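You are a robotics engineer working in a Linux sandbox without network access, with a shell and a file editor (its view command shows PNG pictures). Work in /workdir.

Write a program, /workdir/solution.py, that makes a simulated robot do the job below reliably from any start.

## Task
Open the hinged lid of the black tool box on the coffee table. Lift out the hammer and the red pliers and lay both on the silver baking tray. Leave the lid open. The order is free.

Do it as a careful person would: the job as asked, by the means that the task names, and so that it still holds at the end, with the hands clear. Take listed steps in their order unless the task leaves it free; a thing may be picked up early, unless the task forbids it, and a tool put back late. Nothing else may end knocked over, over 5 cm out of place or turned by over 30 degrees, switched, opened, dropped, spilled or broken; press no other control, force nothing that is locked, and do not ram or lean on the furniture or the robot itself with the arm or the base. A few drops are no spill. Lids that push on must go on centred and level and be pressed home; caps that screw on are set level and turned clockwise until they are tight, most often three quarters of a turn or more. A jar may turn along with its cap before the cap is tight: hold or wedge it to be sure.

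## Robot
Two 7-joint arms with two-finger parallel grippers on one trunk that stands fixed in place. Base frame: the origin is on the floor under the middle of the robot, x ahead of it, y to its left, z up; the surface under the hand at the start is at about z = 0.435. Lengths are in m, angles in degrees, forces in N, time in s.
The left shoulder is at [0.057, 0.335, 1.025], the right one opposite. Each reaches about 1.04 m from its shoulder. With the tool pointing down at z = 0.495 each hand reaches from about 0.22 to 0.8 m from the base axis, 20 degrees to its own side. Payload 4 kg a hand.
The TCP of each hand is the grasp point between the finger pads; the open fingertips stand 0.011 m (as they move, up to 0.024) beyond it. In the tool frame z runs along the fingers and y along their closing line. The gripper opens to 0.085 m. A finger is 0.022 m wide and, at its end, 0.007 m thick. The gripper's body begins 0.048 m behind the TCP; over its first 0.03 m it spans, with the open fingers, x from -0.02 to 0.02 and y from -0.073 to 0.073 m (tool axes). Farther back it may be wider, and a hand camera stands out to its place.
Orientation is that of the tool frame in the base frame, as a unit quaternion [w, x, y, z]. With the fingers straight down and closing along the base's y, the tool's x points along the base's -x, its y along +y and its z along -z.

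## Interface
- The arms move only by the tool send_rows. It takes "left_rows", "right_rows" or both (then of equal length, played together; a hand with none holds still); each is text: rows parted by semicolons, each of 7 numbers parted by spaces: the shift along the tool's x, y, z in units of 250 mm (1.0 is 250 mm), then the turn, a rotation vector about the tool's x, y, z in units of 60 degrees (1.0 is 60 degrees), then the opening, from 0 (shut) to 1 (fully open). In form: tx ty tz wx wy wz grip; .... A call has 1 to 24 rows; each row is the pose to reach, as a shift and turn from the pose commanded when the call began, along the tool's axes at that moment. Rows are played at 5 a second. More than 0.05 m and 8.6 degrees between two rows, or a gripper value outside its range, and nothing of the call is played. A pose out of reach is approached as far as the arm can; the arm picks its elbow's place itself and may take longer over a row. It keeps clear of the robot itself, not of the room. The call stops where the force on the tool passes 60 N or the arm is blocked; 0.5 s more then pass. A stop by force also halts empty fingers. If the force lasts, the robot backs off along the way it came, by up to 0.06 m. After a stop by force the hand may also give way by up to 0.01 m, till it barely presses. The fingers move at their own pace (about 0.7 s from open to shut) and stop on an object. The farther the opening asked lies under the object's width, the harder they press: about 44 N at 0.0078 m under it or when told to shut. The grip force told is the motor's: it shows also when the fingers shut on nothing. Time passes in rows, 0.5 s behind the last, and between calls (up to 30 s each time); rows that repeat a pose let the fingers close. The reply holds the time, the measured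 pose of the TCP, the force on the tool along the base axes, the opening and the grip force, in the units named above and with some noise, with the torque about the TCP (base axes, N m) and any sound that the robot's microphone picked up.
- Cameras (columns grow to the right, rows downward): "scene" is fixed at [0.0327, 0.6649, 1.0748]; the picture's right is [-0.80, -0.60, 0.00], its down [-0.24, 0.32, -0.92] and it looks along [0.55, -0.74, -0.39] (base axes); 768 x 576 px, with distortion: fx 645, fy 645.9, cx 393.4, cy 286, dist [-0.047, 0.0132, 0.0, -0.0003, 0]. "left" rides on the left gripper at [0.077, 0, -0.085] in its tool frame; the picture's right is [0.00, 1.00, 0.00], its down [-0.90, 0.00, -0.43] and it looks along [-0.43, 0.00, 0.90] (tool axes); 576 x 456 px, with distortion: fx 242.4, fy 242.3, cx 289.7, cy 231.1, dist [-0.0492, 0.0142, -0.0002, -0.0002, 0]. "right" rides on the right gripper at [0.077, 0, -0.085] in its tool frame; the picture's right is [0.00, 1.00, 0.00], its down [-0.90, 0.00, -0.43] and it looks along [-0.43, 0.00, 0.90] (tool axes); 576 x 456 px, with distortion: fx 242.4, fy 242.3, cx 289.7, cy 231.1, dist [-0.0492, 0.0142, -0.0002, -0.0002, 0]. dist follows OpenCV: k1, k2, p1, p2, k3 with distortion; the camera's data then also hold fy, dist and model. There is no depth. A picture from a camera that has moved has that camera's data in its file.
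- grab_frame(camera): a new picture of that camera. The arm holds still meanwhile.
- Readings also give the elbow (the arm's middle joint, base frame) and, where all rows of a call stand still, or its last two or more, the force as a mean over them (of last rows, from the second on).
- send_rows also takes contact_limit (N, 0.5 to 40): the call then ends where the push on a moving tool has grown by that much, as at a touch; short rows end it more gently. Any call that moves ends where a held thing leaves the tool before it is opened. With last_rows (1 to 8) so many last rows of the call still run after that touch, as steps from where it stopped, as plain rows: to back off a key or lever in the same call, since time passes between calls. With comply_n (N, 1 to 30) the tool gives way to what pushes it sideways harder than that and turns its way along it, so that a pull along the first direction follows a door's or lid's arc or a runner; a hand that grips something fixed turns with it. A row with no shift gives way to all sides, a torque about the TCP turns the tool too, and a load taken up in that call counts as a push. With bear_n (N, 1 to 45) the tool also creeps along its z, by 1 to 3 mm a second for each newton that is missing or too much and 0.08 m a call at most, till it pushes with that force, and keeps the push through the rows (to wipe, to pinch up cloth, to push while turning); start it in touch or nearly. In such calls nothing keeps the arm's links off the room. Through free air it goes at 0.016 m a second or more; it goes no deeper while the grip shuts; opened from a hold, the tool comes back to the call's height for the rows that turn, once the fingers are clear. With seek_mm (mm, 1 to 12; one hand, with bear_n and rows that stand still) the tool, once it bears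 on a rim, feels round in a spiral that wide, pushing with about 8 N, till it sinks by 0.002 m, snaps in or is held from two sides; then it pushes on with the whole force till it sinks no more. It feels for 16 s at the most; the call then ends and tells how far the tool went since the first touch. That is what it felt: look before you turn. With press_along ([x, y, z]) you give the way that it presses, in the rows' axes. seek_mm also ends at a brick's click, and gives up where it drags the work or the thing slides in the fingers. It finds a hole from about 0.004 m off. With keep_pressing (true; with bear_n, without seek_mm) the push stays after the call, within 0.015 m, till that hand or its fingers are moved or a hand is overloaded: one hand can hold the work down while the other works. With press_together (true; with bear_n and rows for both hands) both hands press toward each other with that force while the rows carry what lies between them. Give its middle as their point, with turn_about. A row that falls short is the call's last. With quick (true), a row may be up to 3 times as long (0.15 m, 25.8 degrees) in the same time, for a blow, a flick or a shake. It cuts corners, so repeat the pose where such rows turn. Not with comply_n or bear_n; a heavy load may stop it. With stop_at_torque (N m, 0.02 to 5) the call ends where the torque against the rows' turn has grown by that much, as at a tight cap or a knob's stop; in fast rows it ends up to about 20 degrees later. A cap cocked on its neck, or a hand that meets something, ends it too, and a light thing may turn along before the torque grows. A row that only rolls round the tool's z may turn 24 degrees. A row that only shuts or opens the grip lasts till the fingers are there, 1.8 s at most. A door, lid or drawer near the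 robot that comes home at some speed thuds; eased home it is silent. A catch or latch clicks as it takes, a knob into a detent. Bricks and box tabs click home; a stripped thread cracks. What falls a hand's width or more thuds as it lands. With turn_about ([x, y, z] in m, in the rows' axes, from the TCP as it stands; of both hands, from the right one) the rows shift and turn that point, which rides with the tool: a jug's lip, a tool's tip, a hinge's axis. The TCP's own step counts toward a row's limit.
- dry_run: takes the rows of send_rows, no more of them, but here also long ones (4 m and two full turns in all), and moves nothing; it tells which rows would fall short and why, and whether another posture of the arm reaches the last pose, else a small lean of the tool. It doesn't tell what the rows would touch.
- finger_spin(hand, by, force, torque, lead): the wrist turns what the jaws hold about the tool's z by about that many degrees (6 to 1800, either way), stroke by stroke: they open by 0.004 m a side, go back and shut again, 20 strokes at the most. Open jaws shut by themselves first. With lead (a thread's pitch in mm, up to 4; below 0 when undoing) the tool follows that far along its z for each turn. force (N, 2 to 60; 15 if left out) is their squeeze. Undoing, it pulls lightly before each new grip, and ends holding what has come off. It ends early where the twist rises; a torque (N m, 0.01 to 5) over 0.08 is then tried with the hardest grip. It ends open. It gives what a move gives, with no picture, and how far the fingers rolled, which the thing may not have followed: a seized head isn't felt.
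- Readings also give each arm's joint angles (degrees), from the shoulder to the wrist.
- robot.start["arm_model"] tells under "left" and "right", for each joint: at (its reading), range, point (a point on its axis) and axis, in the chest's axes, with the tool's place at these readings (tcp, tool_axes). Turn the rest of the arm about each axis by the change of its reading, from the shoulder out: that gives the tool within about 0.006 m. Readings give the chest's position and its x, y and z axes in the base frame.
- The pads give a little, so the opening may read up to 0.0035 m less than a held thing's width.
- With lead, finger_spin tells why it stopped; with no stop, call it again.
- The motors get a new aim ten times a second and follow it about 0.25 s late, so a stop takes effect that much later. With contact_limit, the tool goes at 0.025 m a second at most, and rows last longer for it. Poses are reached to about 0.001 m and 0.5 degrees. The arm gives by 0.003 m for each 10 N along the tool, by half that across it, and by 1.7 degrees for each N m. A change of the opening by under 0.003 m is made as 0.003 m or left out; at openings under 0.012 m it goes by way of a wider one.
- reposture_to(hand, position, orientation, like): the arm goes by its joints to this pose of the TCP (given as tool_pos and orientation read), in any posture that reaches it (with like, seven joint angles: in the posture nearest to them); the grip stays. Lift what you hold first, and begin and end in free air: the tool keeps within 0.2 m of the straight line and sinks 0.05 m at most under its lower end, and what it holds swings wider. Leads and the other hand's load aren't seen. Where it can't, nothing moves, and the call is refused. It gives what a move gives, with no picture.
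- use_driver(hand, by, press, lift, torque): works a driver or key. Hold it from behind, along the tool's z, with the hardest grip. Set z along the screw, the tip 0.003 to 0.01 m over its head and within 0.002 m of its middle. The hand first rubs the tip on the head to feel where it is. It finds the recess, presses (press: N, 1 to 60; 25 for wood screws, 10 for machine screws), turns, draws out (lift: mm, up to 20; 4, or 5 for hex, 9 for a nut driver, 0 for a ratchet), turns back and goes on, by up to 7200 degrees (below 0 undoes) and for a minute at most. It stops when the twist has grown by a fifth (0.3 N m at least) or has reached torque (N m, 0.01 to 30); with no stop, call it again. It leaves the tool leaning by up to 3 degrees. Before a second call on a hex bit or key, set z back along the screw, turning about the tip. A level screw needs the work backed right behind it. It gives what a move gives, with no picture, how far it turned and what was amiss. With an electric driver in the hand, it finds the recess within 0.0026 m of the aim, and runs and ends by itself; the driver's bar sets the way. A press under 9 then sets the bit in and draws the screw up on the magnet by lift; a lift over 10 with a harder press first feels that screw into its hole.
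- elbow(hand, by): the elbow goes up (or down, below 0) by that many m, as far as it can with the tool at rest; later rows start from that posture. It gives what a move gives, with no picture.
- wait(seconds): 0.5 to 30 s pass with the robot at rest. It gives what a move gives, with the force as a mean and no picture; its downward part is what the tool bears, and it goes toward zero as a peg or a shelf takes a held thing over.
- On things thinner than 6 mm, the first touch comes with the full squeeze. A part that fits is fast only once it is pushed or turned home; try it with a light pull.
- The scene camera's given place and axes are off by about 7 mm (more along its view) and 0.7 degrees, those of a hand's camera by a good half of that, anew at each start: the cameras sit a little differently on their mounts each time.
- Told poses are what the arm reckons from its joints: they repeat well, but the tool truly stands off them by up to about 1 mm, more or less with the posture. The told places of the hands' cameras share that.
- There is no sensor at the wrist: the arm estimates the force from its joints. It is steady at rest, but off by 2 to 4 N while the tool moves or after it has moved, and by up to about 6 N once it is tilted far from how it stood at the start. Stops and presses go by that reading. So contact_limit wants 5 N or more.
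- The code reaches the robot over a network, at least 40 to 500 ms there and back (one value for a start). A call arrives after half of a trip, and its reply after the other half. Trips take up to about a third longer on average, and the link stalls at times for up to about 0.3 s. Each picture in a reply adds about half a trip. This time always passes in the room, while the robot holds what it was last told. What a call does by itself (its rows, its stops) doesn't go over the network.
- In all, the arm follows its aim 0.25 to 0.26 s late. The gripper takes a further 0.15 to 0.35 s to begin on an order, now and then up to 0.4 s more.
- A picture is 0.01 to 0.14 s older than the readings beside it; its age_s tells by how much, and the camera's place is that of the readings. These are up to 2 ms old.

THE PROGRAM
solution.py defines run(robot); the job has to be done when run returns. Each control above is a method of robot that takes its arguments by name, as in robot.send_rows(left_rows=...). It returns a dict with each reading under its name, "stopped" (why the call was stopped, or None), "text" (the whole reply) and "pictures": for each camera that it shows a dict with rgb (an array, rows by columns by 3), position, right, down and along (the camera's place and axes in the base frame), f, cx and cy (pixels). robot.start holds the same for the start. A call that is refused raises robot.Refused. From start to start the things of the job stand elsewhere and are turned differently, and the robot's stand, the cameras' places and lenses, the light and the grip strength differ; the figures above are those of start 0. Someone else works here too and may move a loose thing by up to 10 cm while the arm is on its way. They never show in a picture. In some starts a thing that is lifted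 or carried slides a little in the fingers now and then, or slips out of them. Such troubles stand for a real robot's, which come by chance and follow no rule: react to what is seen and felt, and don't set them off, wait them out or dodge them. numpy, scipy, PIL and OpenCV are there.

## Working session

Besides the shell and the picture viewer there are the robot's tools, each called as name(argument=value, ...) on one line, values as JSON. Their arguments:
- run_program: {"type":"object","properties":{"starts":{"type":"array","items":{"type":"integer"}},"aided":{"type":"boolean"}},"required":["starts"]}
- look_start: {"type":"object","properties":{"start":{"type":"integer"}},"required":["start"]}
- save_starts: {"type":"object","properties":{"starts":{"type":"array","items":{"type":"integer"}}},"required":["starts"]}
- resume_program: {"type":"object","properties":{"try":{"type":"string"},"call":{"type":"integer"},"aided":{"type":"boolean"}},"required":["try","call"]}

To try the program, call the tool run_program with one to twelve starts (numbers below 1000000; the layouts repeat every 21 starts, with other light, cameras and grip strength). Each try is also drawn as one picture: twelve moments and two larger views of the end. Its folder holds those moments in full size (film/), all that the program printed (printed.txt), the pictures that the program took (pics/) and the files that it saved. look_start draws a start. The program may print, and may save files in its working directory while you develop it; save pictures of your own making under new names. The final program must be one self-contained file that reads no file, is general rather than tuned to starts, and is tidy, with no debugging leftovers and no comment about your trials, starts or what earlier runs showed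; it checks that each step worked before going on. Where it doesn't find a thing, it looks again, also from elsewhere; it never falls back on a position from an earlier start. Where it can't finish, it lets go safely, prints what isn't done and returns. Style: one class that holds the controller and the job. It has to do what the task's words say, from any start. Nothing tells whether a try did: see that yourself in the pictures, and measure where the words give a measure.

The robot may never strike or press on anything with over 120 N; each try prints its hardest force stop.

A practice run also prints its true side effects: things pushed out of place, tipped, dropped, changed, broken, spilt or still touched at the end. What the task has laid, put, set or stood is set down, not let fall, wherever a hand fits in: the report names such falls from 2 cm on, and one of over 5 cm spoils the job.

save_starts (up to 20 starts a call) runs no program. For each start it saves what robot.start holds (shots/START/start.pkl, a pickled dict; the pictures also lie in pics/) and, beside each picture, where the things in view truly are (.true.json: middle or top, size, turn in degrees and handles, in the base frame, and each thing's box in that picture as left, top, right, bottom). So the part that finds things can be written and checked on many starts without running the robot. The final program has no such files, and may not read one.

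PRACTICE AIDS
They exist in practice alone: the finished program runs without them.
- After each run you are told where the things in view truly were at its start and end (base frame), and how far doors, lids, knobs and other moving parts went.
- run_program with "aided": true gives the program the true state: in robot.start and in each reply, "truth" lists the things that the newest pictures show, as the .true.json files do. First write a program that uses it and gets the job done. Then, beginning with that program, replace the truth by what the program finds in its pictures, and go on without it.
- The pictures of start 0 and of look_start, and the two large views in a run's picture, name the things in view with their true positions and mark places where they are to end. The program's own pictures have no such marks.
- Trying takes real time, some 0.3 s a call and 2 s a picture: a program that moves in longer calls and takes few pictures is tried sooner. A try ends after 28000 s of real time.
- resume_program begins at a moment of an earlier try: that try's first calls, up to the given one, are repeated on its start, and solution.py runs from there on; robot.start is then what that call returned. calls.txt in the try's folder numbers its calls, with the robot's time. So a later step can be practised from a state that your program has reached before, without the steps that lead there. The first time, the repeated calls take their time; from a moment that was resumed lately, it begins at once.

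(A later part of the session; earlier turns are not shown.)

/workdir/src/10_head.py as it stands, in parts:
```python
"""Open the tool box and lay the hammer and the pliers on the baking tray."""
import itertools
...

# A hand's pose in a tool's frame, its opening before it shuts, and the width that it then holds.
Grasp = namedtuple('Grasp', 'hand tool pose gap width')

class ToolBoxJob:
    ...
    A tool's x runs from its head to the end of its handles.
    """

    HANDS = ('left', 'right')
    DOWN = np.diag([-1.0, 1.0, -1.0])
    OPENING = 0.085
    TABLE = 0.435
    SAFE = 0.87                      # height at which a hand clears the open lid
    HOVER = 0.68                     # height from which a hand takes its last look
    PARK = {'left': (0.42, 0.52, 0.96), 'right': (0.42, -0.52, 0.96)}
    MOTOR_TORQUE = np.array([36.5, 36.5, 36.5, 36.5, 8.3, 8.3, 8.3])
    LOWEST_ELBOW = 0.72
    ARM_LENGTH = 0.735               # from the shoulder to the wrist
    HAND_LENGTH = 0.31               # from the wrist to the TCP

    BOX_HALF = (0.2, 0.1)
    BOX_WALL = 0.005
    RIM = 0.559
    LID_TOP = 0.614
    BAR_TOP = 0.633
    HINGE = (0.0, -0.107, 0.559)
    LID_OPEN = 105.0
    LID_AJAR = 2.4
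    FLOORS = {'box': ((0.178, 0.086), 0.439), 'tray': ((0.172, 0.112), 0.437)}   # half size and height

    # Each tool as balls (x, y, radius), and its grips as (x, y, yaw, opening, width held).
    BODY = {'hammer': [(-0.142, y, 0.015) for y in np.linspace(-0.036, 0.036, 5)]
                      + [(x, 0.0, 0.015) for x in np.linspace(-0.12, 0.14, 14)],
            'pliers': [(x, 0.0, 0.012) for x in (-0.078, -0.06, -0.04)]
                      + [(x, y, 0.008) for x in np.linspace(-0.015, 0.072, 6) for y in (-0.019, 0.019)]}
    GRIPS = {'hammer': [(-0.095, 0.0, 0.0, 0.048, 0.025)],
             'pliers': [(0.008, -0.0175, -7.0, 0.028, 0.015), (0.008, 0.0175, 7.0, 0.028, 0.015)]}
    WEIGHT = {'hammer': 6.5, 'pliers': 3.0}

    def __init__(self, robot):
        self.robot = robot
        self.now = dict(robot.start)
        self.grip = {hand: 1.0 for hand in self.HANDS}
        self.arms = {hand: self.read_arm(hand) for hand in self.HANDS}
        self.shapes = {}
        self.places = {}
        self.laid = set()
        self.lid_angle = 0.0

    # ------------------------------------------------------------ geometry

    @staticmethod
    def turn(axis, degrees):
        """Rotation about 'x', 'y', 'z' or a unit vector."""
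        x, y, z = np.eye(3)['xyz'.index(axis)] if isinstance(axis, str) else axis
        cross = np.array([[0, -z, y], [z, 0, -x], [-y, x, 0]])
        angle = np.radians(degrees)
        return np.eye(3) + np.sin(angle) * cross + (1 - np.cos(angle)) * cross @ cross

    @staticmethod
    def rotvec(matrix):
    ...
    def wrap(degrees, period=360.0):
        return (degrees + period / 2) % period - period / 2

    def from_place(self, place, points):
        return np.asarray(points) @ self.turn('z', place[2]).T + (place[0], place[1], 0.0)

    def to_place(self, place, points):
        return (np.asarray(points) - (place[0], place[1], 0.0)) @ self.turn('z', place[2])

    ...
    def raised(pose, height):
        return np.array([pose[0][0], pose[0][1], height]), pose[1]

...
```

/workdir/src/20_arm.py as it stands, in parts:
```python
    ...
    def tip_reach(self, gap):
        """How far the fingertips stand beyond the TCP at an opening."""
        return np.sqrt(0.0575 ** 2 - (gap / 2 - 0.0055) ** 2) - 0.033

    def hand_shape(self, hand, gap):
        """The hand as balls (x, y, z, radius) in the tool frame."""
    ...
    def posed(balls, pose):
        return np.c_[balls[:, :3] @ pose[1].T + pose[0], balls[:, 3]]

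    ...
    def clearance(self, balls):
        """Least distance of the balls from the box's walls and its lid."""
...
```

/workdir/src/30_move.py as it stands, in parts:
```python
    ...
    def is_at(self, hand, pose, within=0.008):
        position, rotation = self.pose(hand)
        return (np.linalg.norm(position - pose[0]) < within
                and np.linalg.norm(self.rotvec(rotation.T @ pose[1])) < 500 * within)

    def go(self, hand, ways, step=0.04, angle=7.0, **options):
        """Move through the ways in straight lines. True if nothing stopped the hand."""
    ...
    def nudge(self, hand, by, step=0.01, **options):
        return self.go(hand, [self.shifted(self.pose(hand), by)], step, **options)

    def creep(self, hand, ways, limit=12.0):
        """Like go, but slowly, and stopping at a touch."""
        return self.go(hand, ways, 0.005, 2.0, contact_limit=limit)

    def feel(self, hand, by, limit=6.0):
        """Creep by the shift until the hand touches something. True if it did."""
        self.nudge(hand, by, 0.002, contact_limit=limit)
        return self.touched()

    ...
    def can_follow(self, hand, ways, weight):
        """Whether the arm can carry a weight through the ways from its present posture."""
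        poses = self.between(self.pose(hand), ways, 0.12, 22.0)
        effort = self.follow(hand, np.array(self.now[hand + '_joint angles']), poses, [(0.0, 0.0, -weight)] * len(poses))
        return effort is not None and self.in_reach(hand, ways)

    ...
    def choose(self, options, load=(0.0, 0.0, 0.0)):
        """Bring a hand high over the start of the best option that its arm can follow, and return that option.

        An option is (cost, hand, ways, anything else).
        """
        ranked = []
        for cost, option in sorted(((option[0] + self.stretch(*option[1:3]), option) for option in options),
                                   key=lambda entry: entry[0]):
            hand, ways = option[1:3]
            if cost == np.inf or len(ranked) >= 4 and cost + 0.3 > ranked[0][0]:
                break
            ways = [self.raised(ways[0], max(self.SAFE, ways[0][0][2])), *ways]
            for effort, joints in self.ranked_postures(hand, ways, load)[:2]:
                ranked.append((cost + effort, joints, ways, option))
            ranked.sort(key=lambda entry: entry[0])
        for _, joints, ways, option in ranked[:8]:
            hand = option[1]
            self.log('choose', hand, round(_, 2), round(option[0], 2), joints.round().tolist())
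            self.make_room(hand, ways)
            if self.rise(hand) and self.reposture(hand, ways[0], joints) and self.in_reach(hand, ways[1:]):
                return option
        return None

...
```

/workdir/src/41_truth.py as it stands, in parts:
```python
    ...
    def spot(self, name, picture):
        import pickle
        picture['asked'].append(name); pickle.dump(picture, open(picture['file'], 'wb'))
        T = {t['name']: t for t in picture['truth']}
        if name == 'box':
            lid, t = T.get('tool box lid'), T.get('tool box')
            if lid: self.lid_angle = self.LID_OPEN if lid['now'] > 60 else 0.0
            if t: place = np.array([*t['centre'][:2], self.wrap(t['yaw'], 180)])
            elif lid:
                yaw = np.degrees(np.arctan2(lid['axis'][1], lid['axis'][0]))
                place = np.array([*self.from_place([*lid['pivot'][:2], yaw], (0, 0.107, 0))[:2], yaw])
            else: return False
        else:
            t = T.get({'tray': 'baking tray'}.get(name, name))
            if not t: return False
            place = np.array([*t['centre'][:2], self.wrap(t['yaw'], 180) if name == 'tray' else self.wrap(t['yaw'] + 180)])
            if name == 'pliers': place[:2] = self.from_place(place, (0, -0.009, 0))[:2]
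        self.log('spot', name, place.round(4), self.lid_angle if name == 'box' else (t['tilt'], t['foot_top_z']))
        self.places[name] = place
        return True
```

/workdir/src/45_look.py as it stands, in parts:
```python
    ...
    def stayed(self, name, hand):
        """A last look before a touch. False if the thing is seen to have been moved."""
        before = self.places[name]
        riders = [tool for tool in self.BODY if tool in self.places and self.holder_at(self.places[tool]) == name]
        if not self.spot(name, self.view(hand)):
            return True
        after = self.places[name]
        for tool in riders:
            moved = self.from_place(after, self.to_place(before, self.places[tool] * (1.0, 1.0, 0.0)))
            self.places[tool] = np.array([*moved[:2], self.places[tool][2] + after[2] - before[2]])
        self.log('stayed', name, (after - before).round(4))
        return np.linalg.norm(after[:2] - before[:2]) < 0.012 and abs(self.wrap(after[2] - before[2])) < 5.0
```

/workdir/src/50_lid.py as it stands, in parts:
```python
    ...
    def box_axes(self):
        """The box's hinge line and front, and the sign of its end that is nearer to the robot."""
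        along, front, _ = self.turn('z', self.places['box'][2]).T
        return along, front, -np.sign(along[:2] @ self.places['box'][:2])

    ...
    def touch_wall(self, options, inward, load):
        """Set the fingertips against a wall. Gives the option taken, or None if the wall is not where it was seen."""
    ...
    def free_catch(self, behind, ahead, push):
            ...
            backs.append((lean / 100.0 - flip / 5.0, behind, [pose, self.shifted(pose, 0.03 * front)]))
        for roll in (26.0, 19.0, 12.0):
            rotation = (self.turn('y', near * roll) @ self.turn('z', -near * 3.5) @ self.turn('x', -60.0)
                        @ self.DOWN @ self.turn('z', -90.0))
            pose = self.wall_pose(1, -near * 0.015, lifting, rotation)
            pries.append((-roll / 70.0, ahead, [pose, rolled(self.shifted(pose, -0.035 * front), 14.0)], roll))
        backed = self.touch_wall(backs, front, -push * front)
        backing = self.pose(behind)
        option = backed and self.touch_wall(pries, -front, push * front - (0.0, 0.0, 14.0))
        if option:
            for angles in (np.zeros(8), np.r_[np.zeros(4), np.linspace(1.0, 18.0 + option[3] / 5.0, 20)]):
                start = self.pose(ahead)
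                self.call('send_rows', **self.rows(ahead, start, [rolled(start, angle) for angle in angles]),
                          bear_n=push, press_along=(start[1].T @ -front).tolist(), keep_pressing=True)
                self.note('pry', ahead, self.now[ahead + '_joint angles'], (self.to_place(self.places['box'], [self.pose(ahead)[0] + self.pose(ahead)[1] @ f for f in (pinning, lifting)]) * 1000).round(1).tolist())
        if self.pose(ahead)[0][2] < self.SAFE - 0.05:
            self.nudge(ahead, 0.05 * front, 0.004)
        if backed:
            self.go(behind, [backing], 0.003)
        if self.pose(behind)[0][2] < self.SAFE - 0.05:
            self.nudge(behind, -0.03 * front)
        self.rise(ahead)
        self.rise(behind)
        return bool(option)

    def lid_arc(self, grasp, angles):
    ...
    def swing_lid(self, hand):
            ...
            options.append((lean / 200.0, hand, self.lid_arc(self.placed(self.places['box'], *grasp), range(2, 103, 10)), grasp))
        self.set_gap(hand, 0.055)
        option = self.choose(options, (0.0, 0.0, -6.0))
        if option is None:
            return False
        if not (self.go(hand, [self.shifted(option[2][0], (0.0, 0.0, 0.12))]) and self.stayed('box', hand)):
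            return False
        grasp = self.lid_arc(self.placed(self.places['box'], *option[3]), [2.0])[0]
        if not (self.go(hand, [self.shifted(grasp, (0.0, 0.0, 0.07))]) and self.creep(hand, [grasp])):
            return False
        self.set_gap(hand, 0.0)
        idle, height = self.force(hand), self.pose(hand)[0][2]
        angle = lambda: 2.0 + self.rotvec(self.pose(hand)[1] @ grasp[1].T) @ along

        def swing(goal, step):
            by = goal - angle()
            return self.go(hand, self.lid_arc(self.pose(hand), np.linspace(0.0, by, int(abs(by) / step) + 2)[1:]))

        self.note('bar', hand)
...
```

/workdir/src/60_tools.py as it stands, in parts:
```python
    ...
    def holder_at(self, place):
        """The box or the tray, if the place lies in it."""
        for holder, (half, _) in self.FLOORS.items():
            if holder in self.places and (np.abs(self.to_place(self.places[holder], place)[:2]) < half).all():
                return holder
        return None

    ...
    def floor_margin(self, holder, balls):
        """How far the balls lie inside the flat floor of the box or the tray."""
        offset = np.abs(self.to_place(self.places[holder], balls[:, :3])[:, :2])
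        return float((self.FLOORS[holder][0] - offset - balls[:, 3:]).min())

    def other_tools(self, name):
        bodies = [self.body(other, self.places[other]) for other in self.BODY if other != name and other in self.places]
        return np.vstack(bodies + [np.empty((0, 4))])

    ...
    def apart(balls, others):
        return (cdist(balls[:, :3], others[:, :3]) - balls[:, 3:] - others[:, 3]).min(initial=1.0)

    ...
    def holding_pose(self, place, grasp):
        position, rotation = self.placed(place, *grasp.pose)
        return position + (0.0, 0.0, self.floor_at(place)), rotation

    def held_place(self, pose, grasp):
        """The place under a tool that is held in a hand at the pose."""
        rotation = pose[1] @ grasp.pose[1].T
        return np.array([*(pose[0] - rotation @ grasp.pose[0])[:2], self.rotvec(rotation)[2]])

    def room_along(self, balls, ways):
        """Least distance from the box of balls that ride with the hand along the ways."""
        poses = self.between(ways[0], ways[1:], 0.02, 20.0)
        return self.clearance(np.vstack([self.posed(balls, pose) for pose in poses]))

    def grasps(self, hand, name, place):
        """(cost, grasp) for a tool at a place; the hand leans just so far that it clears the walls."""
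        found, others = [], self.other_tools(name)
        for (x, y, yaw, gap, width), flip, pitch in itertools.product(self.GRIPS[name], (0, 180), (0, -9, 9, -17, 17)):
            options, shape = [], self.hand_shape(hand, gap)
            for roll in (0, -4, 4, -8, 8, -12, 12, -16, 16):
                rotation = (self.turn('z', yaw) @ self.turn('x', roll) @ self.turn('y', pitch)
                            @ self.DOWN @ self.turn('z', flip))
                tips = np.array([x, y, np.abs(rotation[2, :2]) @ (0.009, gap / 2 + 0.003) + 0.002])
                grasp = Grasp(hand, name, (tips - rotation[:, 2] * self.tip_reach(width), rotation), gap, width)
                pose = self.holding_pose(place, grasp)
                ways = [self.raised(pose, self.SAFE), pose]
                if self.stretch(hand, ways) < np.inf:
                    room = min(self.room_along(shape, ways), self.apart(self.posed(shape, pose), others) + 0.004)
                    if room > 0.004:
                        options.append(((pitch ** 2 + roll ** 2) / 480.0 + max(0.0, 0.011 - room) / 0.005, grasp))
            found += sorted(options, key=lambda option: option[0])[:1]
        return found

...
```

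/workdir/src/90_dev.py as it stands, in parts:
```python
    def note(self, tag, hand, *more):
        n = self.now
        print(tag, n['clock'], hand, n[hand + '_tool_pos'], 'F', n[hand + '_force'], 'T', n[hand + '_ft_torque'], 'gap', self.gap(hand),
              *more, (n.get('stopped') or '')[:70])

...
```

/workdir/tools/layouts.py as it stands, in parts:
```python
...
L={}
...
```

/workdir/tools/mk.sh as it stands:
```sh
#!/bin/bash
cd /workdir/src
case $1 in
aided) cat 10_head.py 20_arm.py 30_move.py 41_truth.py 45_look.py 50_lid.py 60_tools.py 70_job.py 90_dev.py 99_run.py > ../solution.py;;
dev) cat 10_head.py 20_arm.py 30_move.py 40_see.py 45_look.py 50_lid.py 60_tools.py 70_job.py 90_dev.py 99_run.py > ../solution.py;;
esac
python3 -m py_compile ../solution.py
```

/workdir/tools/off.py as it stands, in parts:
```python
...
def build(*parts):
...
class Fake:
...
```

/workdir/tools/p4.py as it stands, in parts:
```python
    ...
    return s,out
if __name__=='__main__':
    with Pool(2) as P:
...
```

```bash
cd /workdir && python3 - <<'E'
p='/workdir/src/10_head.py'; s=open(p).read()
s=s.replace("HOVER = 0.68                     # height from which a hand takes its last look","HOVER = 0.63                     # height from which a hand goes down by feel\n    HOP = 0.035                      # lift for a short carry")
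s=s.replace("0.112), 0.437)}","0.112), 0.439)}")
s=s.replace("""    WEIGHT = {'hammer': 6.5, 'pliers': 3.0}
""","""    WEIGHT = {'hammer': 6.5, 'pliers': 3.0}
    WAIST = {'hammer': 0.013, 'pliers': 0.0075}      # height at which the handle is widest
""")
s=s.replace("""# A hand's pose in a tool's frame, its opening before it shuts, and the width that it then holds.
Grasp = namedtuple('Grasp', 'hand tool pose gap width')""","""# A hand's pose in a tool's frame, its opening before it shuts, the width that it then holds,
# and how far the fingertips reach below the handle's widest part.
Grasp = namedtuple('Grasp', 'hand tool pose gap width depth')""")
open(p,'w').write(s)

p='/workdir/src/60_tools.py'; s=open(p).read()
a=s.index("    def grasps(")
s=s[:a]+'''    def approach(self, grasp, place, laden):
        """(cost, ways) from high above down to a tool's place, slanting where the lid overhangs; None if blocked."""
        pose, shape = self.holding_pose(place, grasp), self.hand_shape(grasp.hand, grasp.gap)
        if (self.stretch(grasp.hand, [pose]) == np.inf or self.clearance(self.posed(shape, pose)) < 0.004
                or self.apart(self.posed(shape, pose), self.other_tools(grasp.tool)) < 0.002):
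            return None
        if laden:
            x, y, radius = np.array(self.BODY[grasp.tool]).T
            shape = np.vstack([shape, np.c_[(np.c_[x, y, radius] - grasp.pose[0]) @ grasp.pose[1], radius]])
        inside, back = self.holder_at(place) == 'box', -self.box_axes()[1]
        least, ample = (0.004, 0.011) if inside else (0.01, 0.035)
        options = []
        for high, low in ((0.0, 0.0), (0.05, 0.0), (0.09, 0.025), (0.15, 0.06))[:1 if inside else 4]:
            ways = [self.shifted(self.raised(pose, self.SAFE), high * back),
                    self.shifted(self.raised(pose, self.HOVER), low * back), pose]
            room, stretch = self.room_along(shape, ways), self.stretch(grasp.hand, ways)
            if room > least and stretch < np.inf:
                options.append((5.0 * high + stretch + max(0.0, ample - room) / (ample - least), ways))
            if room > ample:
                break
        return min(options, key=lambda option: option[0], default=None)

    def grasps(self, name, place, secure):
        """(cost, grasp, ways down to it) for a tool at a place. Secure grasps are deep enough to carry it high."""
        found = []
        for hand, (x, y, yaw, gap, width), flip, pitch in itertools.product(
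                self.HANDS, self.GRIPS[name], (0, 180), (0, -9, 9, -17, 17)):
            options = []
            for roll in (0, -4, 4, -8, 8, -12, 12, -16, 16, -24, 24):
                rotation = (self.turn('z', yaw) @ self.turn('x', roll) @ self.turn('y', pitch)
                            @ self.DOWN @ self.turn('z', flip))
                tips = np.array([x, y, np.abs(rotation[2, :2]) @ (0.011, gap / 2 + 0.007)])
                grasp = Grasp(hand, name, (tips - rotation[:, 2] * self.tip_reach(gap), rotation), gap, width,
                              self.WAIST[name] - tips[2])
                cost = (pitch ** 2 + roll ** 2) / 480.0
                if grasp.depth > (0.004 if secure else -0.0035) and all(cost < option[0] for option in options):
                    down = self.approach(grasp, place, secure)
                    options += [(cost + down[0], grasp, down[1])] if down else []
            found += sorted(options, key=lambda option: option[0])[:1]
        return found

    def tray_places(self, name):
        """(cost, place) of the places where a tool fits on the tray; those far from the lid are preferred."""
        tray, found, others = self.places['tray'], [], self.other_tools(name)
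        for x, y, yaw in itertools.product(np.linspace(-0.105, 0.105, 7), np.linspace(-0.075, 0.075, 11),
                                           range(0, 360, 15)):
            if abs(self.wrap(tray[2] + yaw - self.places[name][2])) < 120.0:
                place = np.array([*self.from_place(tray, (x, y, 0.0))[:2], tray[2] + yaw])
                body = self.body(name, place)
                edge = self.floor_margin('tray', body)
                if edge > 0.008 and self.apart(body, others) > 0.015:
                    cost = (max(0.0, 0.028 - edge) + max(0.0, 0.04 - self.apart(body, others))) / 0.025
                    found.append((cost + max(0.0, 0.03 - abs(y)) * 12.0 + abs(self.wrap(yaw, 180.0)) / 60.0, place))
        return found

    def relay_places(self, name):
        """(cost, place) of the places in the box from which a tool can be brought to the tray."""
        box, found, goals = self.places['box'], [], self.tray_places(name)
        yaw = box[2] + 180.0 * round((self.places[name][2] - box[2]) / 180.0)
        for x, y in itertools.product((-0.06, 0.0, 0.06), (-0.012, 0.012, 0.03)):
            place = np.array([*self.from_place(box, (x, y, 0.0))[:2], yaw])
            body = self.body(name, place)
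            if (self.floor_margin('box', body) > 0.008 and self.apart(body, self.other_tools(name)) > 0.008
                    and np.linalg.norm(place[:2] - self.places[name][:2]) > 0.01):
                onward = [option[0] for option in self.carries(name, place, goals, False)]
                found += [(min(onward) + 3.0 * abs(x), place)] if onward else []
        return found

    def puts(self, grasp, start, goals, hop):
        """(cost, ways from the start to the goal, ways up from there) for the best of the goals."""
        best, ranked = [], []
        for cost, place in goals:
            ranked.append((cost + self.stretch(grasp.hand, [self.holding_pose(place, grasp)]), cost, place))
        for least, cost, place in sorted(ranked, key=lambda entry: entry[0]):
            if least == np.inf or len(best) >= 4 and least > best[3][0]:
                break
            down = self.approach(grasp, place, not hop)
            if down is None:
                continue
            ways = down[1]
            if hop:
                ways = [self.shifted(pose, (0.0, 0.0, self.HOP)) for pose in (start, ways[2])] + ways[2:]
                if self.room_along(self.hand_shape(grasp.hand, grasp.gap), ways) < 0.004:
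                    continue
            best = sorted(best + [(cost + down[0], ways, down[1][1::-1])], key=lambda option: option[0])
        return best

    def carries(self, name, start, goals, hop):
        """Options to take a tool at a place and set it down at one of the goals, by a low hop or over the lid."""
        options = []
        for cost, grasp, down in self.grasps(name, start, not hop):
            for more, ways, up in self.puts(grasp, down[2], goals, hop)[:2]:
                ways = down + ways + up if hop else down + down[:1] + ways
                options.append((cost + more, grasp.hand, ways, grasp))
        return options

    def holds(self, grasp):
        return self.grip[grasp.hand] == 0.0 and 0.55 * grasp.width < self.gap(grasp.hand) < 1.5 * grasp.width

    def pick(self, grasp, hover):
        """Go down to a tool, fingertips on the floor, and shut on it. False if it is not there."""
        hand, name = grasp.hand, grasp.tool
        self.set_gap(hand, grasp.gap)
        if not (self.go(hand, [hover]) and self.stayed(name, hand)):
            return False
        pose = self.holding_pose(self.places[name], grasp)
        if self.creep(hand, [self.shifted(pose, (0.0, 0.0, 0.006))]):
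            self.feel(hand, (0.0, 0.0, -0.01))
        self.note('at ' + name, hand, (self.pose(hand)[0] - pose[0]).round(4), grasp.depth.round(4))
        if self.stayed(name, hand) and self.is_at(hand, pose, 0.02):
            self.set_gap(hand, 0.0)
        self.note('shut', hand, self.now[hand + '_gripper_force'])
        return self.holds(grasp)

    def set_down(self, grasp, pose):
        """Lower the tool in the hand until it is borne, then let go. False if it is not borne or was lost."""
        hand = grasp.hand
        self.creep(hand, [self.shifted(pose, (0.0, 0.0, 0.012))])
        for limit in (8.0, 12.0):
            borne = self.holds(grasp) and self.feel(hand, (0.0, 0.0, pose[0][2] - 0.015 - self.pose(hand)[0][2]), limit)
            self.note('down', hand, (self.pose(hand)[0] - pose[0]).round(4))
            if self.pose(hand)[0][2] < pose[0][2] + 0.004:
                break
        if not (borne and self.holds(grasp) and self.is_at(hand, pose, 0.025)):
            return False
        self.set_gap(hand, grasp.gap)
        return True

    def carry(self, grasp, holder, goals, hop):
        """Carry the tool in the hand to one of the goals and set it down there.

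        Gives whether it was, and the ways up from where the hand then is.
        """
        hand, up = grasp.hand, []
        for _ in range(4):
            before = self.places[holder]
            puts = self.puts(grasp, self.holding_pose(self.places[grasp.tool], grasp), goals, hop)
            put = next((put for put in puts if self.can_follow(hand, put[1], self.WEIGHT[grasp.tool])), None)
            if put is None:
                break
            _, ways, up = put
            move = self.creep if hop else self.go
            if move(hand, ways[:2]) and self.stayed(holder, hand) and self.set_down(grasp, ways[2]):
                return True, up
            if hop or not self.holds(grasp) or not self.go(hand, up):
                break
            goals = [(cost, self.carried_along(place, before, self.places[holder])) for cost, place in goals]
        return False, up

    def transfer(self, name):
        """One attempt to bring a tool from where it was seen to the tray. True if it was set down there.

        A tool in the box that cannot be taken securely, or by an arm that reaches the tray, is
        only moved to a better place in the box.
        """
        boxed, weight = self.holder_at(self.places[name]) == 'box', self.WEIGHT[name]
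        for holder, hop in (('tray', False), ('box', True)) if boxed else (('tray', True), ('tray', False)):
            goals = self.tray_places(name) if holder == 'tray' else self.relay_places(name)
            option = self.choose(self.carries(name, self.places[name], goals, hop), (0.0, 0.0, -weight))
            if option:
                break
        else:
            return False
        _, hand, (high, hover, *_), grasp = option
        done, up = False, [hover, high]
        if self.pick(grasp, hover):
            taken = self.pose(hand)
            if hop or self.creep(hand, [hover], weight + 12.0) and self.go(hand, [high]):
                done, ways = self.carry(grasp, holder, goals, hop)
                up = ways or up
            self.note('carried', hand, done)
            if self.holds(grasp):
                if not hop:
                    self.go(hand, [pose for pose in up if pose[0][2] > self.pose(hand)[0][2]] + [high, hover])
                self.creep(hand, [self.shifted(taken, (0.0, 0.0, self.HOP))])
                self.set_down(grasp, taken)
                up = [hover, high]
            self.places[name] = self.held_place(self.pose(hand), grasp)
        self.set_gap(hand, grasp.gap)
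        if self.pose(hand)[0][2] < self.HOVER - 0.05:
            self.nudge(hand, (0.0, 0.0, 0.025))
        self.go(hand, [pose for pose in up if pose[0][2] > self.pose(hand)[0][2]], 0.03)
        return done and holder == 'tray'

'''
open(p,'w').write(s)

p='/workdir/src/45_look.py'; s=open(p).read()
s=s.replace('''            moved = self.from_place(after, self.to_place(before, self.places[tool] * (1.0, 1.0, 0.0)))
            self.places[tool] = np.array([*moved[:2], self.places[tool][2] + after[2] - before[2]])
''','''            self.places[tool] = self.carried_along(self.places[tool], before, after)
''')
open(p,'w').write(s)
p='/workdir/src/10_head.py'; s=open(p).read()
s=s.replace('''    @staticmethod
    def shifted(''','''    def carried_along(self, place, before, after):
        """Where a place ends up if what it lies on is moved."""
        x, y, _ = self.from_place(after, self.to_place(before, (place[0], place[1], 0.0)))
        return np.array([x, y, place[2] + after[2] - before[2]])

    @staticmethod
    def shifted(''')
open(p,'w').write(s)
p='/workdir/src/30_move.py'; s=open(p).read()
s=s.replace("""                ranked.append((cost + effort, joints, ways, option))""","""                change = np.abs(joints - self.now[hand + '_joint angles']).max() / 1200.0
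                ranked.append((cost + effort + change, joints, ways, option))""")
open(p,'w').write(s)
p='/workdir/src/50_lid.py'; s=open(p).read()
s=s.replace("""        option = backed and self.touch_wall(pries, -front, push * front - (0.0, 0.0, 14.0))
        if option:""","""        option = backed and self.touch_wall(pries, -front, push * front - (0.0, 0.0, 14.0))
        ready = bool(option) and self.stayed('box', behind)
        if ready:""").replace("        return bool(option)\n","        return ready\n")
s=s.replace("""        if not (self.go(hand, [self.shifted(grasp, (0.0, 0.0, 0.07))]) and self.creep(hand, [grasp])):
            return False""","""        if not (self.go(hand, [self.shifted(grasp, (0.0, 0.0, 0.07))]) and self.creep(hand, [grasp])
                and self.stayed('box', hand)):
            return False""")
open(p,'w').write(s)
E
cat > tools/p7.py <<'E'
from off import *
np.set_printoptions(precision=3,suppress=True)
J=build('10_head.py','20_arm.py','30_move.py','50_lid.py','60_tools.py','90_dev.py')
class Stop(Exception): pass
class K(J):
    def set_gap(s,*a): pass
    def rise(s,h): return True
    def make_room(s,*a): pass
    def log(s,*a): s.lg=a
    def reposture(s,h,p,j): s.j=j; return True
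    def in_reach(s,*a): return True
    def choose(s,o,load):
        s.o=J.choose(s,o,load); s.n=len(o); return s.o
    def pick(s,*a): raise Stop
def plan(b,n,quiet=False):
    for k in range(3):
        t0=time.time()
        try: b.transfer(n); print('  ',n,'NONE',b.n,round(time.time()-t0,1)); return False
        except Stop: pass
        o=b.o; g=o[3]; w=o[2]; hop=w[-1][0][2]>0.6; put=w[-3] if hop else w[-1]
        b.places[n]=b.held_place(put,g); H=b.holder_at(b.places[n]); body=b.body(n,b.places[n])
        if not quiet: print('  ',n,H,'hop' if hop else '',b.lg[1],round(float(b.lg[2]),2),[int(q) for q in b.lg[4]],'z',g.pose[1][:,2].round(2),'cam',g.pose[1][0,0].round(),'d',g.depth.round(4),'put',b.to_place(b.places[H],b.places[n]*[1,1,0])[:2],round(b.wrap(b.places[n][2]-b.places[H][2],180)),'edge',round(b.floor_margin(H,body),3),b.n,round(time.time()-t0,1))
        if H=='tray': return True
def setup(s):
    b=K(Fake(s)); c=L[s]['tool box lid']['centre']; t=L[s]['baking tray']; b.lid_angle=105
    B=np.array([c[0],c[1]-0.002,-2.0]); b.places={'box':B,'tray':np.array([*t['centre'][:2],t['yaw']])}
    b.places['hammer']=np.array([*b.from_place(B,(0,-0.025,0))[:2],-2]); b.places['pliers']=np.array([*b.from_place(B,(0,0.058,0))[:2],-2])
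    return b
if __name__=='__main__':
  for s in [int(a) for a in sys.argv[1:]] or range(21):
    b=setup(s); print(s,b.places['box'],b.places['tray'])
    for n in ('hammer','pliers'): plan(b,n)
E
cd tools; OMP_NUM_THREADS=1 python3 p7.py 0 1 2 4 6 7 9 13 14 15 18 20
```

```text
0 [ 0.406  0.059 -2.   ] [ 0.59  -0.287 -3.   ]
   hammer tray  right 0.84 [40, 38, -30, 93, 24, 62, -80] z [ 0.   -0.14 -0.99] cam 1.0 d 0.0087 put [ 0.    -0.045] 0 edge 0.015 17 0.7
   pliers box hop left 0.63 [19, 41, -30, 90, 25, 70, 131] z [-0.13  0.22 -0.97] cam -1.0 d 0.0015 put [-0.    0.03] 0 edge 0.029 40 5.6
   pliers tray  right 0.06 [32, 44, -30, 82, 23, 61, 105] z [ 0.  0. -1.] cam -1.0 d 0.0075 put [0.035 0.045] 0 edge 0.04 22 0.8
1 [ 0.572  0.109 -2.   ] [ 0.384 -0.149 -2.   ]
   hammer tray  left 0.97 [7, 31, -30, 107, 22, 35, -48] z [ 0.16 -0.14 -0.98] cam 1.0 d 0.007 put [ 0.    -0.045] 0 edge 0.015 16 0.8
   pliers box hop left 2.49 [12, 55, -30, 61, -149, -85, -33] z [-0.13  0.22 -0.97] cam -1.0 d 0.0015 put [-0.06  0.03] 0 edge 0.028 32 8.3
   pliers tray  right 1.86 [29, 53, -30, 63, 21, 63, 116] z [ 0.02  0.14 -0.99] cam -1.0 d 0.0046 put [0.035 0.03 ] 0 edge 0.055 24 1.9
2 [ 0.57   0.063 -2.   ] [ 0.736 -0.235 -9.   ]
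   hammer tray  right 2.72 [31, 50, -30, 68, -152, -74, 116] z [ 0.   -0.14 -0.99] cam 1.0 d 0.0087 put [-0.    -0.045] 0 edge 0.015 9 1.1
   pliers box hop left 2.63 [18, 47, -30, 80, 44, 66, 129] z [ 0.19  0.25 -0.95] cam -1.0 d 0.0001 put [-0.    0.03] 0 edge 0.029 36 4.2
   pliers tray  right 2.47 [23, 55, -30, 58, 21, 66, -57] z [ 0.02  0.14 -0.99] cam 1.0 d 0.0046 put [-0.035  0.045] 0 edge 0.04 12 1.4
4 [ 0.694  0.059 -2.   ] [   0.611   -0.248 -167.   ]
   hammer tray  right 2.11 [29, 58, -30, 53, -142, -77, 122] z [ 0.16 -0.14 -0.98] cam 1.0 d 0.007 put [-0.    0.03] 0 edge 0.015 10 0.6
   pliers box hop left 3.41 [16, 55, -30, 63, 51, 65, -44] z [ 0.32  0.23 -0.92] cam 1.0 d -0.0014 put [-0.06  0.03] 0 edge 0.028 14 2.2
   pliers tray  right 2.41 [22, 63, -45, 47, 46, 74, 115] z [ 0.16  0.05 -0.99] cam -1.0 d 0.0043 put [ 0.    -0.045] 0 edge 0.04 12 1.1
6 [ 0.645  0.109 -2.   ] [  0.736  -0.205 -12.   ]
   hammer tray  right 2.85 [34, 52, -30, 68, -136, -64, 106] z [ 0.29 -0.07 -0.95] cam 1.0 d 0.0076 put [-0.    -0.045] 0 edge 0.015 6 1.1
   pliers box hop left 3.02 [12, 51, -30, 69, 45, 68, -40] z [ 0.19  0.25 -0.95] cam 1.0 d 0.0001 put [-0.06  0.03] 0 edge 0.028 8 2.0
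   pliers tray  right 2.64 [32, 59, -30, 50, -147, -69, 114] z [ 0.16  0.05 -0.99] cam 1.0 d 0.0043 put [0.   0.03] 0 edge 0.055 10 0.8
7 [ 0.57   0.164 -2.   ] [  0.497  -0.185 -72.   ]
   hammer tray  right 2.3 [43, 57, -30, 55, 37, 79, -73] z [ 0.16 -0.14 -0.98] cam 1.0 d 0.007 put [-0.    -0.045] 0 edge 0.015 16 1.0
   pliers box hop left 1.43 [6, 52, -30, 67, -148, -81, -30] z [-0.13  0.22 -0.97] cam -1.0 d 0.0015 put [-0.06  0.03] 0 edge 0.028 32 7.0
   pliers tray  right 1.18 [39, 57, -30, 54, -146, -68, -76] z [ 0.16  0.05 -0.99] cam -1.0 d 0.0043 put [-0.     0.045] 0 edge 0.04 24 1.5
9 [ 0.467  0.109 -2.   ] [ 0.555 -0.169  2.   ]
   hammer tray  right 2.28 [46, 40, -30, 92, -136, -58, 83] z [ 0.29 -0.07 -0.95] cam 1.0 d 0.0076 put [-0.    -0.045] 0 edge 0.015 12 1.3
   pliers box hop left 2.14 [12, 43, -30, 85, -152, -73, -41] z [-0.13  0.22 -0.97] cam -1.0 d 0.0015 put [-0.    0.03] 0 edge 0.029 40 5.3
   pliers tray  right 2.32 [32, 51, -30, 67, 23, 65, -70] z [ 0.01  0.07 -1.  ] cam 1.0 d 0.006 put [0.   0.03] 0 edge 0.055 12 2.1
13 [ 0.718  0.159 -2.   ] [  0.617  -0.183 177.   ]
   hammer tray  left 2.07 [-1, 44, -30, 83, 21, 48, -31] z [ 0.16 -0.14 -0.98] cam 1.0 d 0.007 put [-0.     0.015] 0 edge 0.015 8 0.5
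   pliers box hop left 3.71 [6, 52, -30, 69, 51, 59, -37] z [ 0.32  0.23 -0.92] cam 1.0 d -0.0014 put [-0.    0.03] 0 edge 0.029 8 1.6
   pliers tray  left 3.96 [19, 47, 10, 71, -8, 46, 1] z [ 0.29 -0.04 -0.96] cam 1.0 d 0.0043 put [ 0.    -0.045] 0 edge 0.04 8 1.8
14 [ 0.696  0.159 -2.   ] [   0.676   -0.155 -176.   ]
   hammer tray  left 3.5 [22, 38, 10, 89, -17, 44, -3] z [ 0.16 -0.14 -0.98] cam 1.0 d 0.007 put [-0.    0.03] 0 edge 0.015 6 1.4
   pliers box hop left 4.54 [5, 50, -30, 74, 52, 57, -40] z [ 0.32  0.23 -0.92] cam 1.0 d -0.0014 put [-0.    0.03] 0 edge 0.029 12 1.9
   pliers tray  left 5.32 [20, 45, 10, 76, -8, 43, 0] z [ 0.29 -0.04 -0.96] cam 1.0 d 0.0043 put [ 0.035 -0.045] 0 edge 0.04 3 0.8
15 [ 0.706  0.159 -2.   ] [   0.662   -0.143 -173.   ]
   hammer tray  left 3.13 [37, 42, 35, 87, -38, 52, 13] z [ 0.16 -0.14 -0.98] cam 1.0 d 0.007 put [-0.    0.03] 0 edge 0.015 7 0.8
   pliers NONE 0 1.0
18 [ 0.652  0.109 -2.   ] [   0.638   -0.194 -164.   ]
   hammer tray  right 2.2 [35, 58, -30, 52, -142, -78, 117] z [ 0.16 -0.14 -0.98] cam 1.0 d 0.007 put [-0.    0.03] 0 edge 0.015 10 1.1
   pliers box hop left 3.02 [12, 52, -30, 67, 45, 69, 141] z [ 0.19  0.25 -0.95] cam -1.0 d 0.0001 put [-0.06  0.03] 0 edge 0.028 20 2.9
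   pliers tray  right 2.77 [32, 60, -30, 48, -147, -70, -65] z [ 0.16  0.05 -0.99] cam -1.0 d 0.0043 put [-0.    -0.045] 0 edge 0.04 12 2.3
20 [ 0.424  0.059 -2.   ] [ 0.402 -0.23   7.   ]
   hammer tray  right 1.89 [35, 43, -30, 85, 17, 69, 110] z [-0.16 -0.14 -0.98] cam -1.0 d 0.007 put [-0.    -0.045] 0 edge 0.015 28 2.5
   pliers box hop left 2.18 [19, 42, -30, 87, 25, 72, 132] z [-0.13  0.22 -0.97] cam -1.0 d 0.0015 put [0.06 0.03] 0 edge 0.029 40 9.7
   pliers tray  right 1.85 [19, 57, -45, 64, 28, 73, 114] z [-0.15  0.09 -0.99] cam -1.0 d 0.0043 put [0.   0.03] 0 edge 0.055 29 1.5
```

```bash
cd /workdir && python3 - <<'E'
p='/workdir/src/60_tools.py'; s=open(p).read()
s=s.replace("(0, 180), (0, -9, 9, -17, 17)):","(0, 180), (0, -9, 9, -17, 17, -25, 25)):")
s=s.replace("""                grasp = Grasp(hand, name, (tips - rotation[:, 2] * self.tip_reach(gap), rotation), gap, width,
                              self.WAIST[name] - tips[2])
                cost = (pitch ** 2 + roll ** 2) / 480.0
                if grasp.depth > (0.004 if secure else -0.0035) and all(cost < option[0] for option in options):
""","""                grasp = Grasp(hand, name, (tips - rotation[:, 2] * self.tip_reach(gap), rotation), gap, width)
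                depth = self.WAIST[name] - tips[2] + 0.007 * abs(rotation[2, 0])
                cost = pitch ** 2 / 700.0 + roll ** 2 / 400.0
                if depth > (0.004 if secure else -0.002) and all(cost < option[0] for option in options):
""")
s=s.replace(", grasp.depth.round(4))",")")
a=s.index("    def relay_places"); b=s.index("    def puts")
s=s[:a]+'''    def relay_places(self, name):
        """(cost, place) of the places in the box from which a tool can be brought to the tray."""
        box, found, goals, onward = self.places['box'], [], self.tray_places(name), {}
        along = box[2] + 180.0 * round((self.places[name][2] - box[2]) / 180.0)
        for x, y, yaw in itertools.product((-0.065, 0.0, 0.065), (-0.02, 0.0, 0.022), (0.0, -20.0, 20.0)):
            place = np.array([*self.from_place(box, (x, y, 0.0))[:2], along + yaw])
            body = self.body(name, place)
            if (self.floor_margin('box', body) < 0.008 or self.apart(body, self.other_tools(name)) < 0.008
                    or np.linalg.norm(place[:2] - self.places[name][:2]) < 0.01):
                continue
            best = np.inf
            for cost, grasp, _ in self.grasps(name, place, True):
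                key = grasp.hand, grasp.pose[1].tobytes()
                if cost < best and key not in onward:
                    onward[key] = min((put[0] for put in self.puts(grasp, None, goals, False)), default=np.inf)
                best = min(best, cost + onward.get(key, np.inf))
            found.append((best + 3.0 * abs(x) + abs(yaw) / 100.0, place))
        return found

'''+s[b:]
open(p,'w').write(s)
p='/workdir/src/10_head.py'; s=open(p).read()
s=s.replace("""# A hand's pose in a tool's frame, its opening before it shuts, the width that it then holds,
# and how far the fingertips reach below the handle's widest part.
Grasp = namedtuple('Grasp', 'hand tool pose gap width depth')""","""# A hand's pose in a tool's frame, its opening before it shuts, and the width that it then holds.
Grasp = namedtuple('Grasp', 'hand tool pose gap width')""")
open(p,'w').write(s)
E
cd tools; sed -i "s/'d',g.depth.round(4),//" p7.py; OMP_NUM_THREADS=1 python3 p7.py 0 1 2 4 6 7 9 13 14 15 18 20
```

```text
0 [ 0.406  0.059 -2.   ] [ 0.59  -0.287 -3.   ]
   hammer tray  right 0.86 [40, 38, -30, 93, 24, 62, -80] z [ 0.   -0.14 -0.99] cam 1.0 put [ 0.    -0.045] 0 edge 0.015 21 0.8
   pliers box hop left 0.83 [19, 41, -30, 90, 25, 70, 131] z [-0.13  0.22 -0.97] cam -1.0 put [-0.     0.022] 0 edge 0.037 56 4.8
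   pliers tray  right 0.06 [31, 43, -30, 83, 23, 60, 105] z [ 0.  0. -1.] cam -1.0 put [0.035 0.045] 0 edge 0.04 32 0.9
1 [ 0.572  0.109 -2.   ] [ 0.384 -0.149 -2.   ]
   hammer tray  left 0.95 [7, 31, -30, 107, 22, 35, -48] z [ 0.16 -0.14 -0.98] cam 1.0 put [ 0.    -0.045] 0 edge 0.015 18 0.9
   pliers box hop right 2.76 [28, 53, -30, 65, 28, 50, 112] z [ 0.19  0.25 -0.95] cam -1.0 put [-0.     0.022] -20 edge 0.025 40 10.0
   pliers tray  left 1.82 [-3, 45, -45, 88, -141, -53, -24] z [ 0.16 -0.02 -0.99] cam -1.0 put [-0.07  0.06] 0 edge 0.012 42 2.3
2 [ 0.57   0.063 -2.   ] [ 0.736 -0.235 -9.   ]
   hammer tray  right 2.55 [33, 42, -30, 89, -135, -56, 96] z [ 0.29 -0.07 -0.95] cam 1.0 put [-0.    -0.015] 15 edge 0.01 9 1.1
   pliers box hop left 2.94 [18, 47, -30, 80, 44, 66, 129] z [ 0.19  0.25 -0.95] cam -1.0 put [-0.     0.022] -20 edge 0.025 44 4.5
   pliers tray  right 2.19 [31, 52, -30, 68, 44, 64, 81] z [ 0.3   0.03 -0.95] cam -1.0 put [ 0.035 -0.075] 0 edge 0.01 19 0.8
4 [ 0.694  0.059 -2.   ] [   0.611   -0.248 -167.   ]
   hammer tray  right 2.08 [29, 58, -30, 53, -142, -77, 122] z [ 0.16 -0.14 -0.98] cam 1.0 put [-0.    0.03] 0 edge 0.015 10 1.1
   pliers box hop left 3.21 [16, 55, -30, 63, 51, 65, -44] z [ 0.32  0.23 -0.92] cam 1.0 put [-0.065  0.022] -20 edge 0.025 24 5.3
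   pliers tray  right 2.17 [30, 57, -30, 55, -136, -68, 89] z [ 0.3   0.03 -0.95] cam 1.0 put [ 0.    -0.045] 0 edge 0.04 18 2.1
6 [ 0.645  0.109 -2.   ] [  0.736  -0.205 -12.   ]
   hammer tray  right 2.67 [34, 52, -30, 68, -136, -64, 106] z [ 0.29 -0.07 -0.95] cam 1.0 put [-0.    -0.045] 0 edge 0.015 6 0.9
   pliers box hop left 3.09 [12, 51, -30, 69, 45, 68, -40] z [ 0.19  0.25 -0.95] cam 1.0 put [-0.065  0.022] 0 edge 0.023 28 5.3
   pliers tray  right 2.24 [35, 52, -30, 70, -126, -57, 90] z [ 0.43  0.01 -0.9 ] cam 1.0 put [0.035 0.03 ] 15 edge 0.037 12 2.0
7 [ 0.57   0.164 -2.   ] [  0.497  -0.185 -72.   ]
   hammer tray  right 2.28 [43, 57, -30, 55, 37, 79, -73] z [ 0.16 -0.14 -0.98] cam 1.0 put [-0.    -0.045] 0 edge 0.015 20 1.5
   pliers box hop left 1.46 [6, 52, -30, 67, 32, 81, -29] z [-0.13  0.22 -0.97] cam 1.0 put [-0.065  0.022] 0 edge 0.023 40 6.8
   pliers tray  right 0.85 [41, 54, -30, 64, 44, 63, -87] z [ 0.3   0.03 -0.95] cam 1.0 put [-0.     0.045] 0 edge 0.04 28 1.5
9 [ 0.467  0.109 -2.   ] [ 0.555 -0.169  2.   ]
   hammer tray  right 2.1 [46, 40, -30, 92, -136, -58, 83] z [ 0.29 -0.07 -0.95] cam 1.0 put [-0.    -0.045] 0 edge 0.015 14 1.7
   pliers box hop left 2.41 [12, 43, -30, 85, -152, -73, -41] z [-0.13  0.22 -0.97] cam -1.0 put [0.065 0.022] 0 edge 0.033 54 6.8
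   pliers tray  right 1.76 [27, 54, -30, 61, 21, 64, -62] z [ 0.02  0.14 -0.99] cam 1.0 put [0.   0.03] 0 edge 0.055 15 1.5
13 [ 0.718  0.159 -2.   ] [  0.617  -0.183 177.   ]
   hammer tray  left 2.04 [-1, 44, -30, 83, 21, 48, -31] z [ 0.16 -0.14 -0.98] cam 1.0 put [-0.     0.015] 0 edge 0.015 8 0.7
   pliers box hop left 3.47 [6, 52, -30, 69, -129, -59, -37] z [ 0.32  0.23 -0.92] cam -1.0 put [-0.     0.022] -20 edge 0.025 12 4.3
   pliers tray  left 3.39 [5, 44, -10, 82, -2, 31, 20] z [ 0.42 -0.05 -0.91] cam 1.0 put [ 0.    -0.045] 0 edge 0.04 12 2.1
14 [ 0.696  0.159 -2.   ] [   0.676   -0.155 -176.   ]
   hammer tray  left 3.47 [22, 38, 10, 89, -17, 44, -3] z [ 0.16 -0.14 -0.98] cam 1.0 put [-0.    0.03] 0 edge 0.015 6 1.7
   pliers box hop left 4.13 [5, 50, -30, 74, 52, 57, -40] z [ 0.32  0.23 -0.92] cam 1.0 put [-0.065  0.022] 0 edge 0.023 16 3.9
   pliers tray  right 3.8 [39, 62, -30, 47, -128, -65, 101] z [ 0.43  0.01 -0.9 ] cam 1.0 put [-0.    -0.045] 0 edge 0.04 6 1.2
15 [ 0.706  0.159 -2.   ] [   0.662   -0.143 -173.   ]
   hammer tray  left 3.1 [37, 42, 35, 87, -38, 52, 13] z [ 0.16 -0.14 -0.98] cam 1.0 put [-0.    0.03] 0 edge 0.015 7 0.9
   pliers box hop left 4.62 [6, 51, -30, 72, -128, -58, 141] z [ 0.32  0.23 -0.92] cam 1.0 put [-0.065  0.022] 0 edge 0.023 16 3.6
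   pliers tray  right 4.43 [39, 63, -30, 45, -129, -66, 103] z [ 0.43  0.01 -0.9 ] cam 1.0 put [ 0.035 -0.045] 0 edge 0.04 4 1.3
18 [ 0.652  0.109 -2.   ] [   0.638   -0.194 -164.   ]
   hammer tray  right 2.14 [34, 52, -30, 67, -136, -65, 107] z [ 0.29 -0.07 -0.95] cam 1.0 put [-0.    0.03] 0 edge 0.015 10 1.2
   pliers box hop left 2.86 [12, 52, -30, 67, -135, -69, 141] z [ 0.19  0.25 -0.95] cam 1.0 put [-0.065  0.022] -20 edge 0.025 28 6.5
   pliers tray  right 2.4 [35, 56, -10, 51, 6, 66, -71] z [ 0.02  0.14 -0.99] cam 1.0 put [-0.    -0.045] 0 edge 0.04 17 2.1
20 [ 0.424  0.059 -2.   ] [ 0.402 -0.23   7.   ]
   hammer tray  right 1.87 [35, 43, -30, 85, 17, 69, 110] z [-0.16 -0.14 -0.98] cam -1.0 put [-0.    -0.045] 0 edge 0.015 32 3.3
   pliers box hop left 2.35 [19, 42, -30, 87, 25, 72, 132] z [-0.13  0.22 -0.97] cam -1.0 put [0.065 0.022] 0 edge 0.033 56 8.4
   pliers tray  right 1.8 [18, 56, -45, 64, 28, 73, 115] z [-0.15  0.09 -0.99] cam -1.0 put [0.   0.03] 0 edge 0.055 37 2.0
```

```bash
cd /workdir && tools/mk.sh aided
```

```text
(no output)
```

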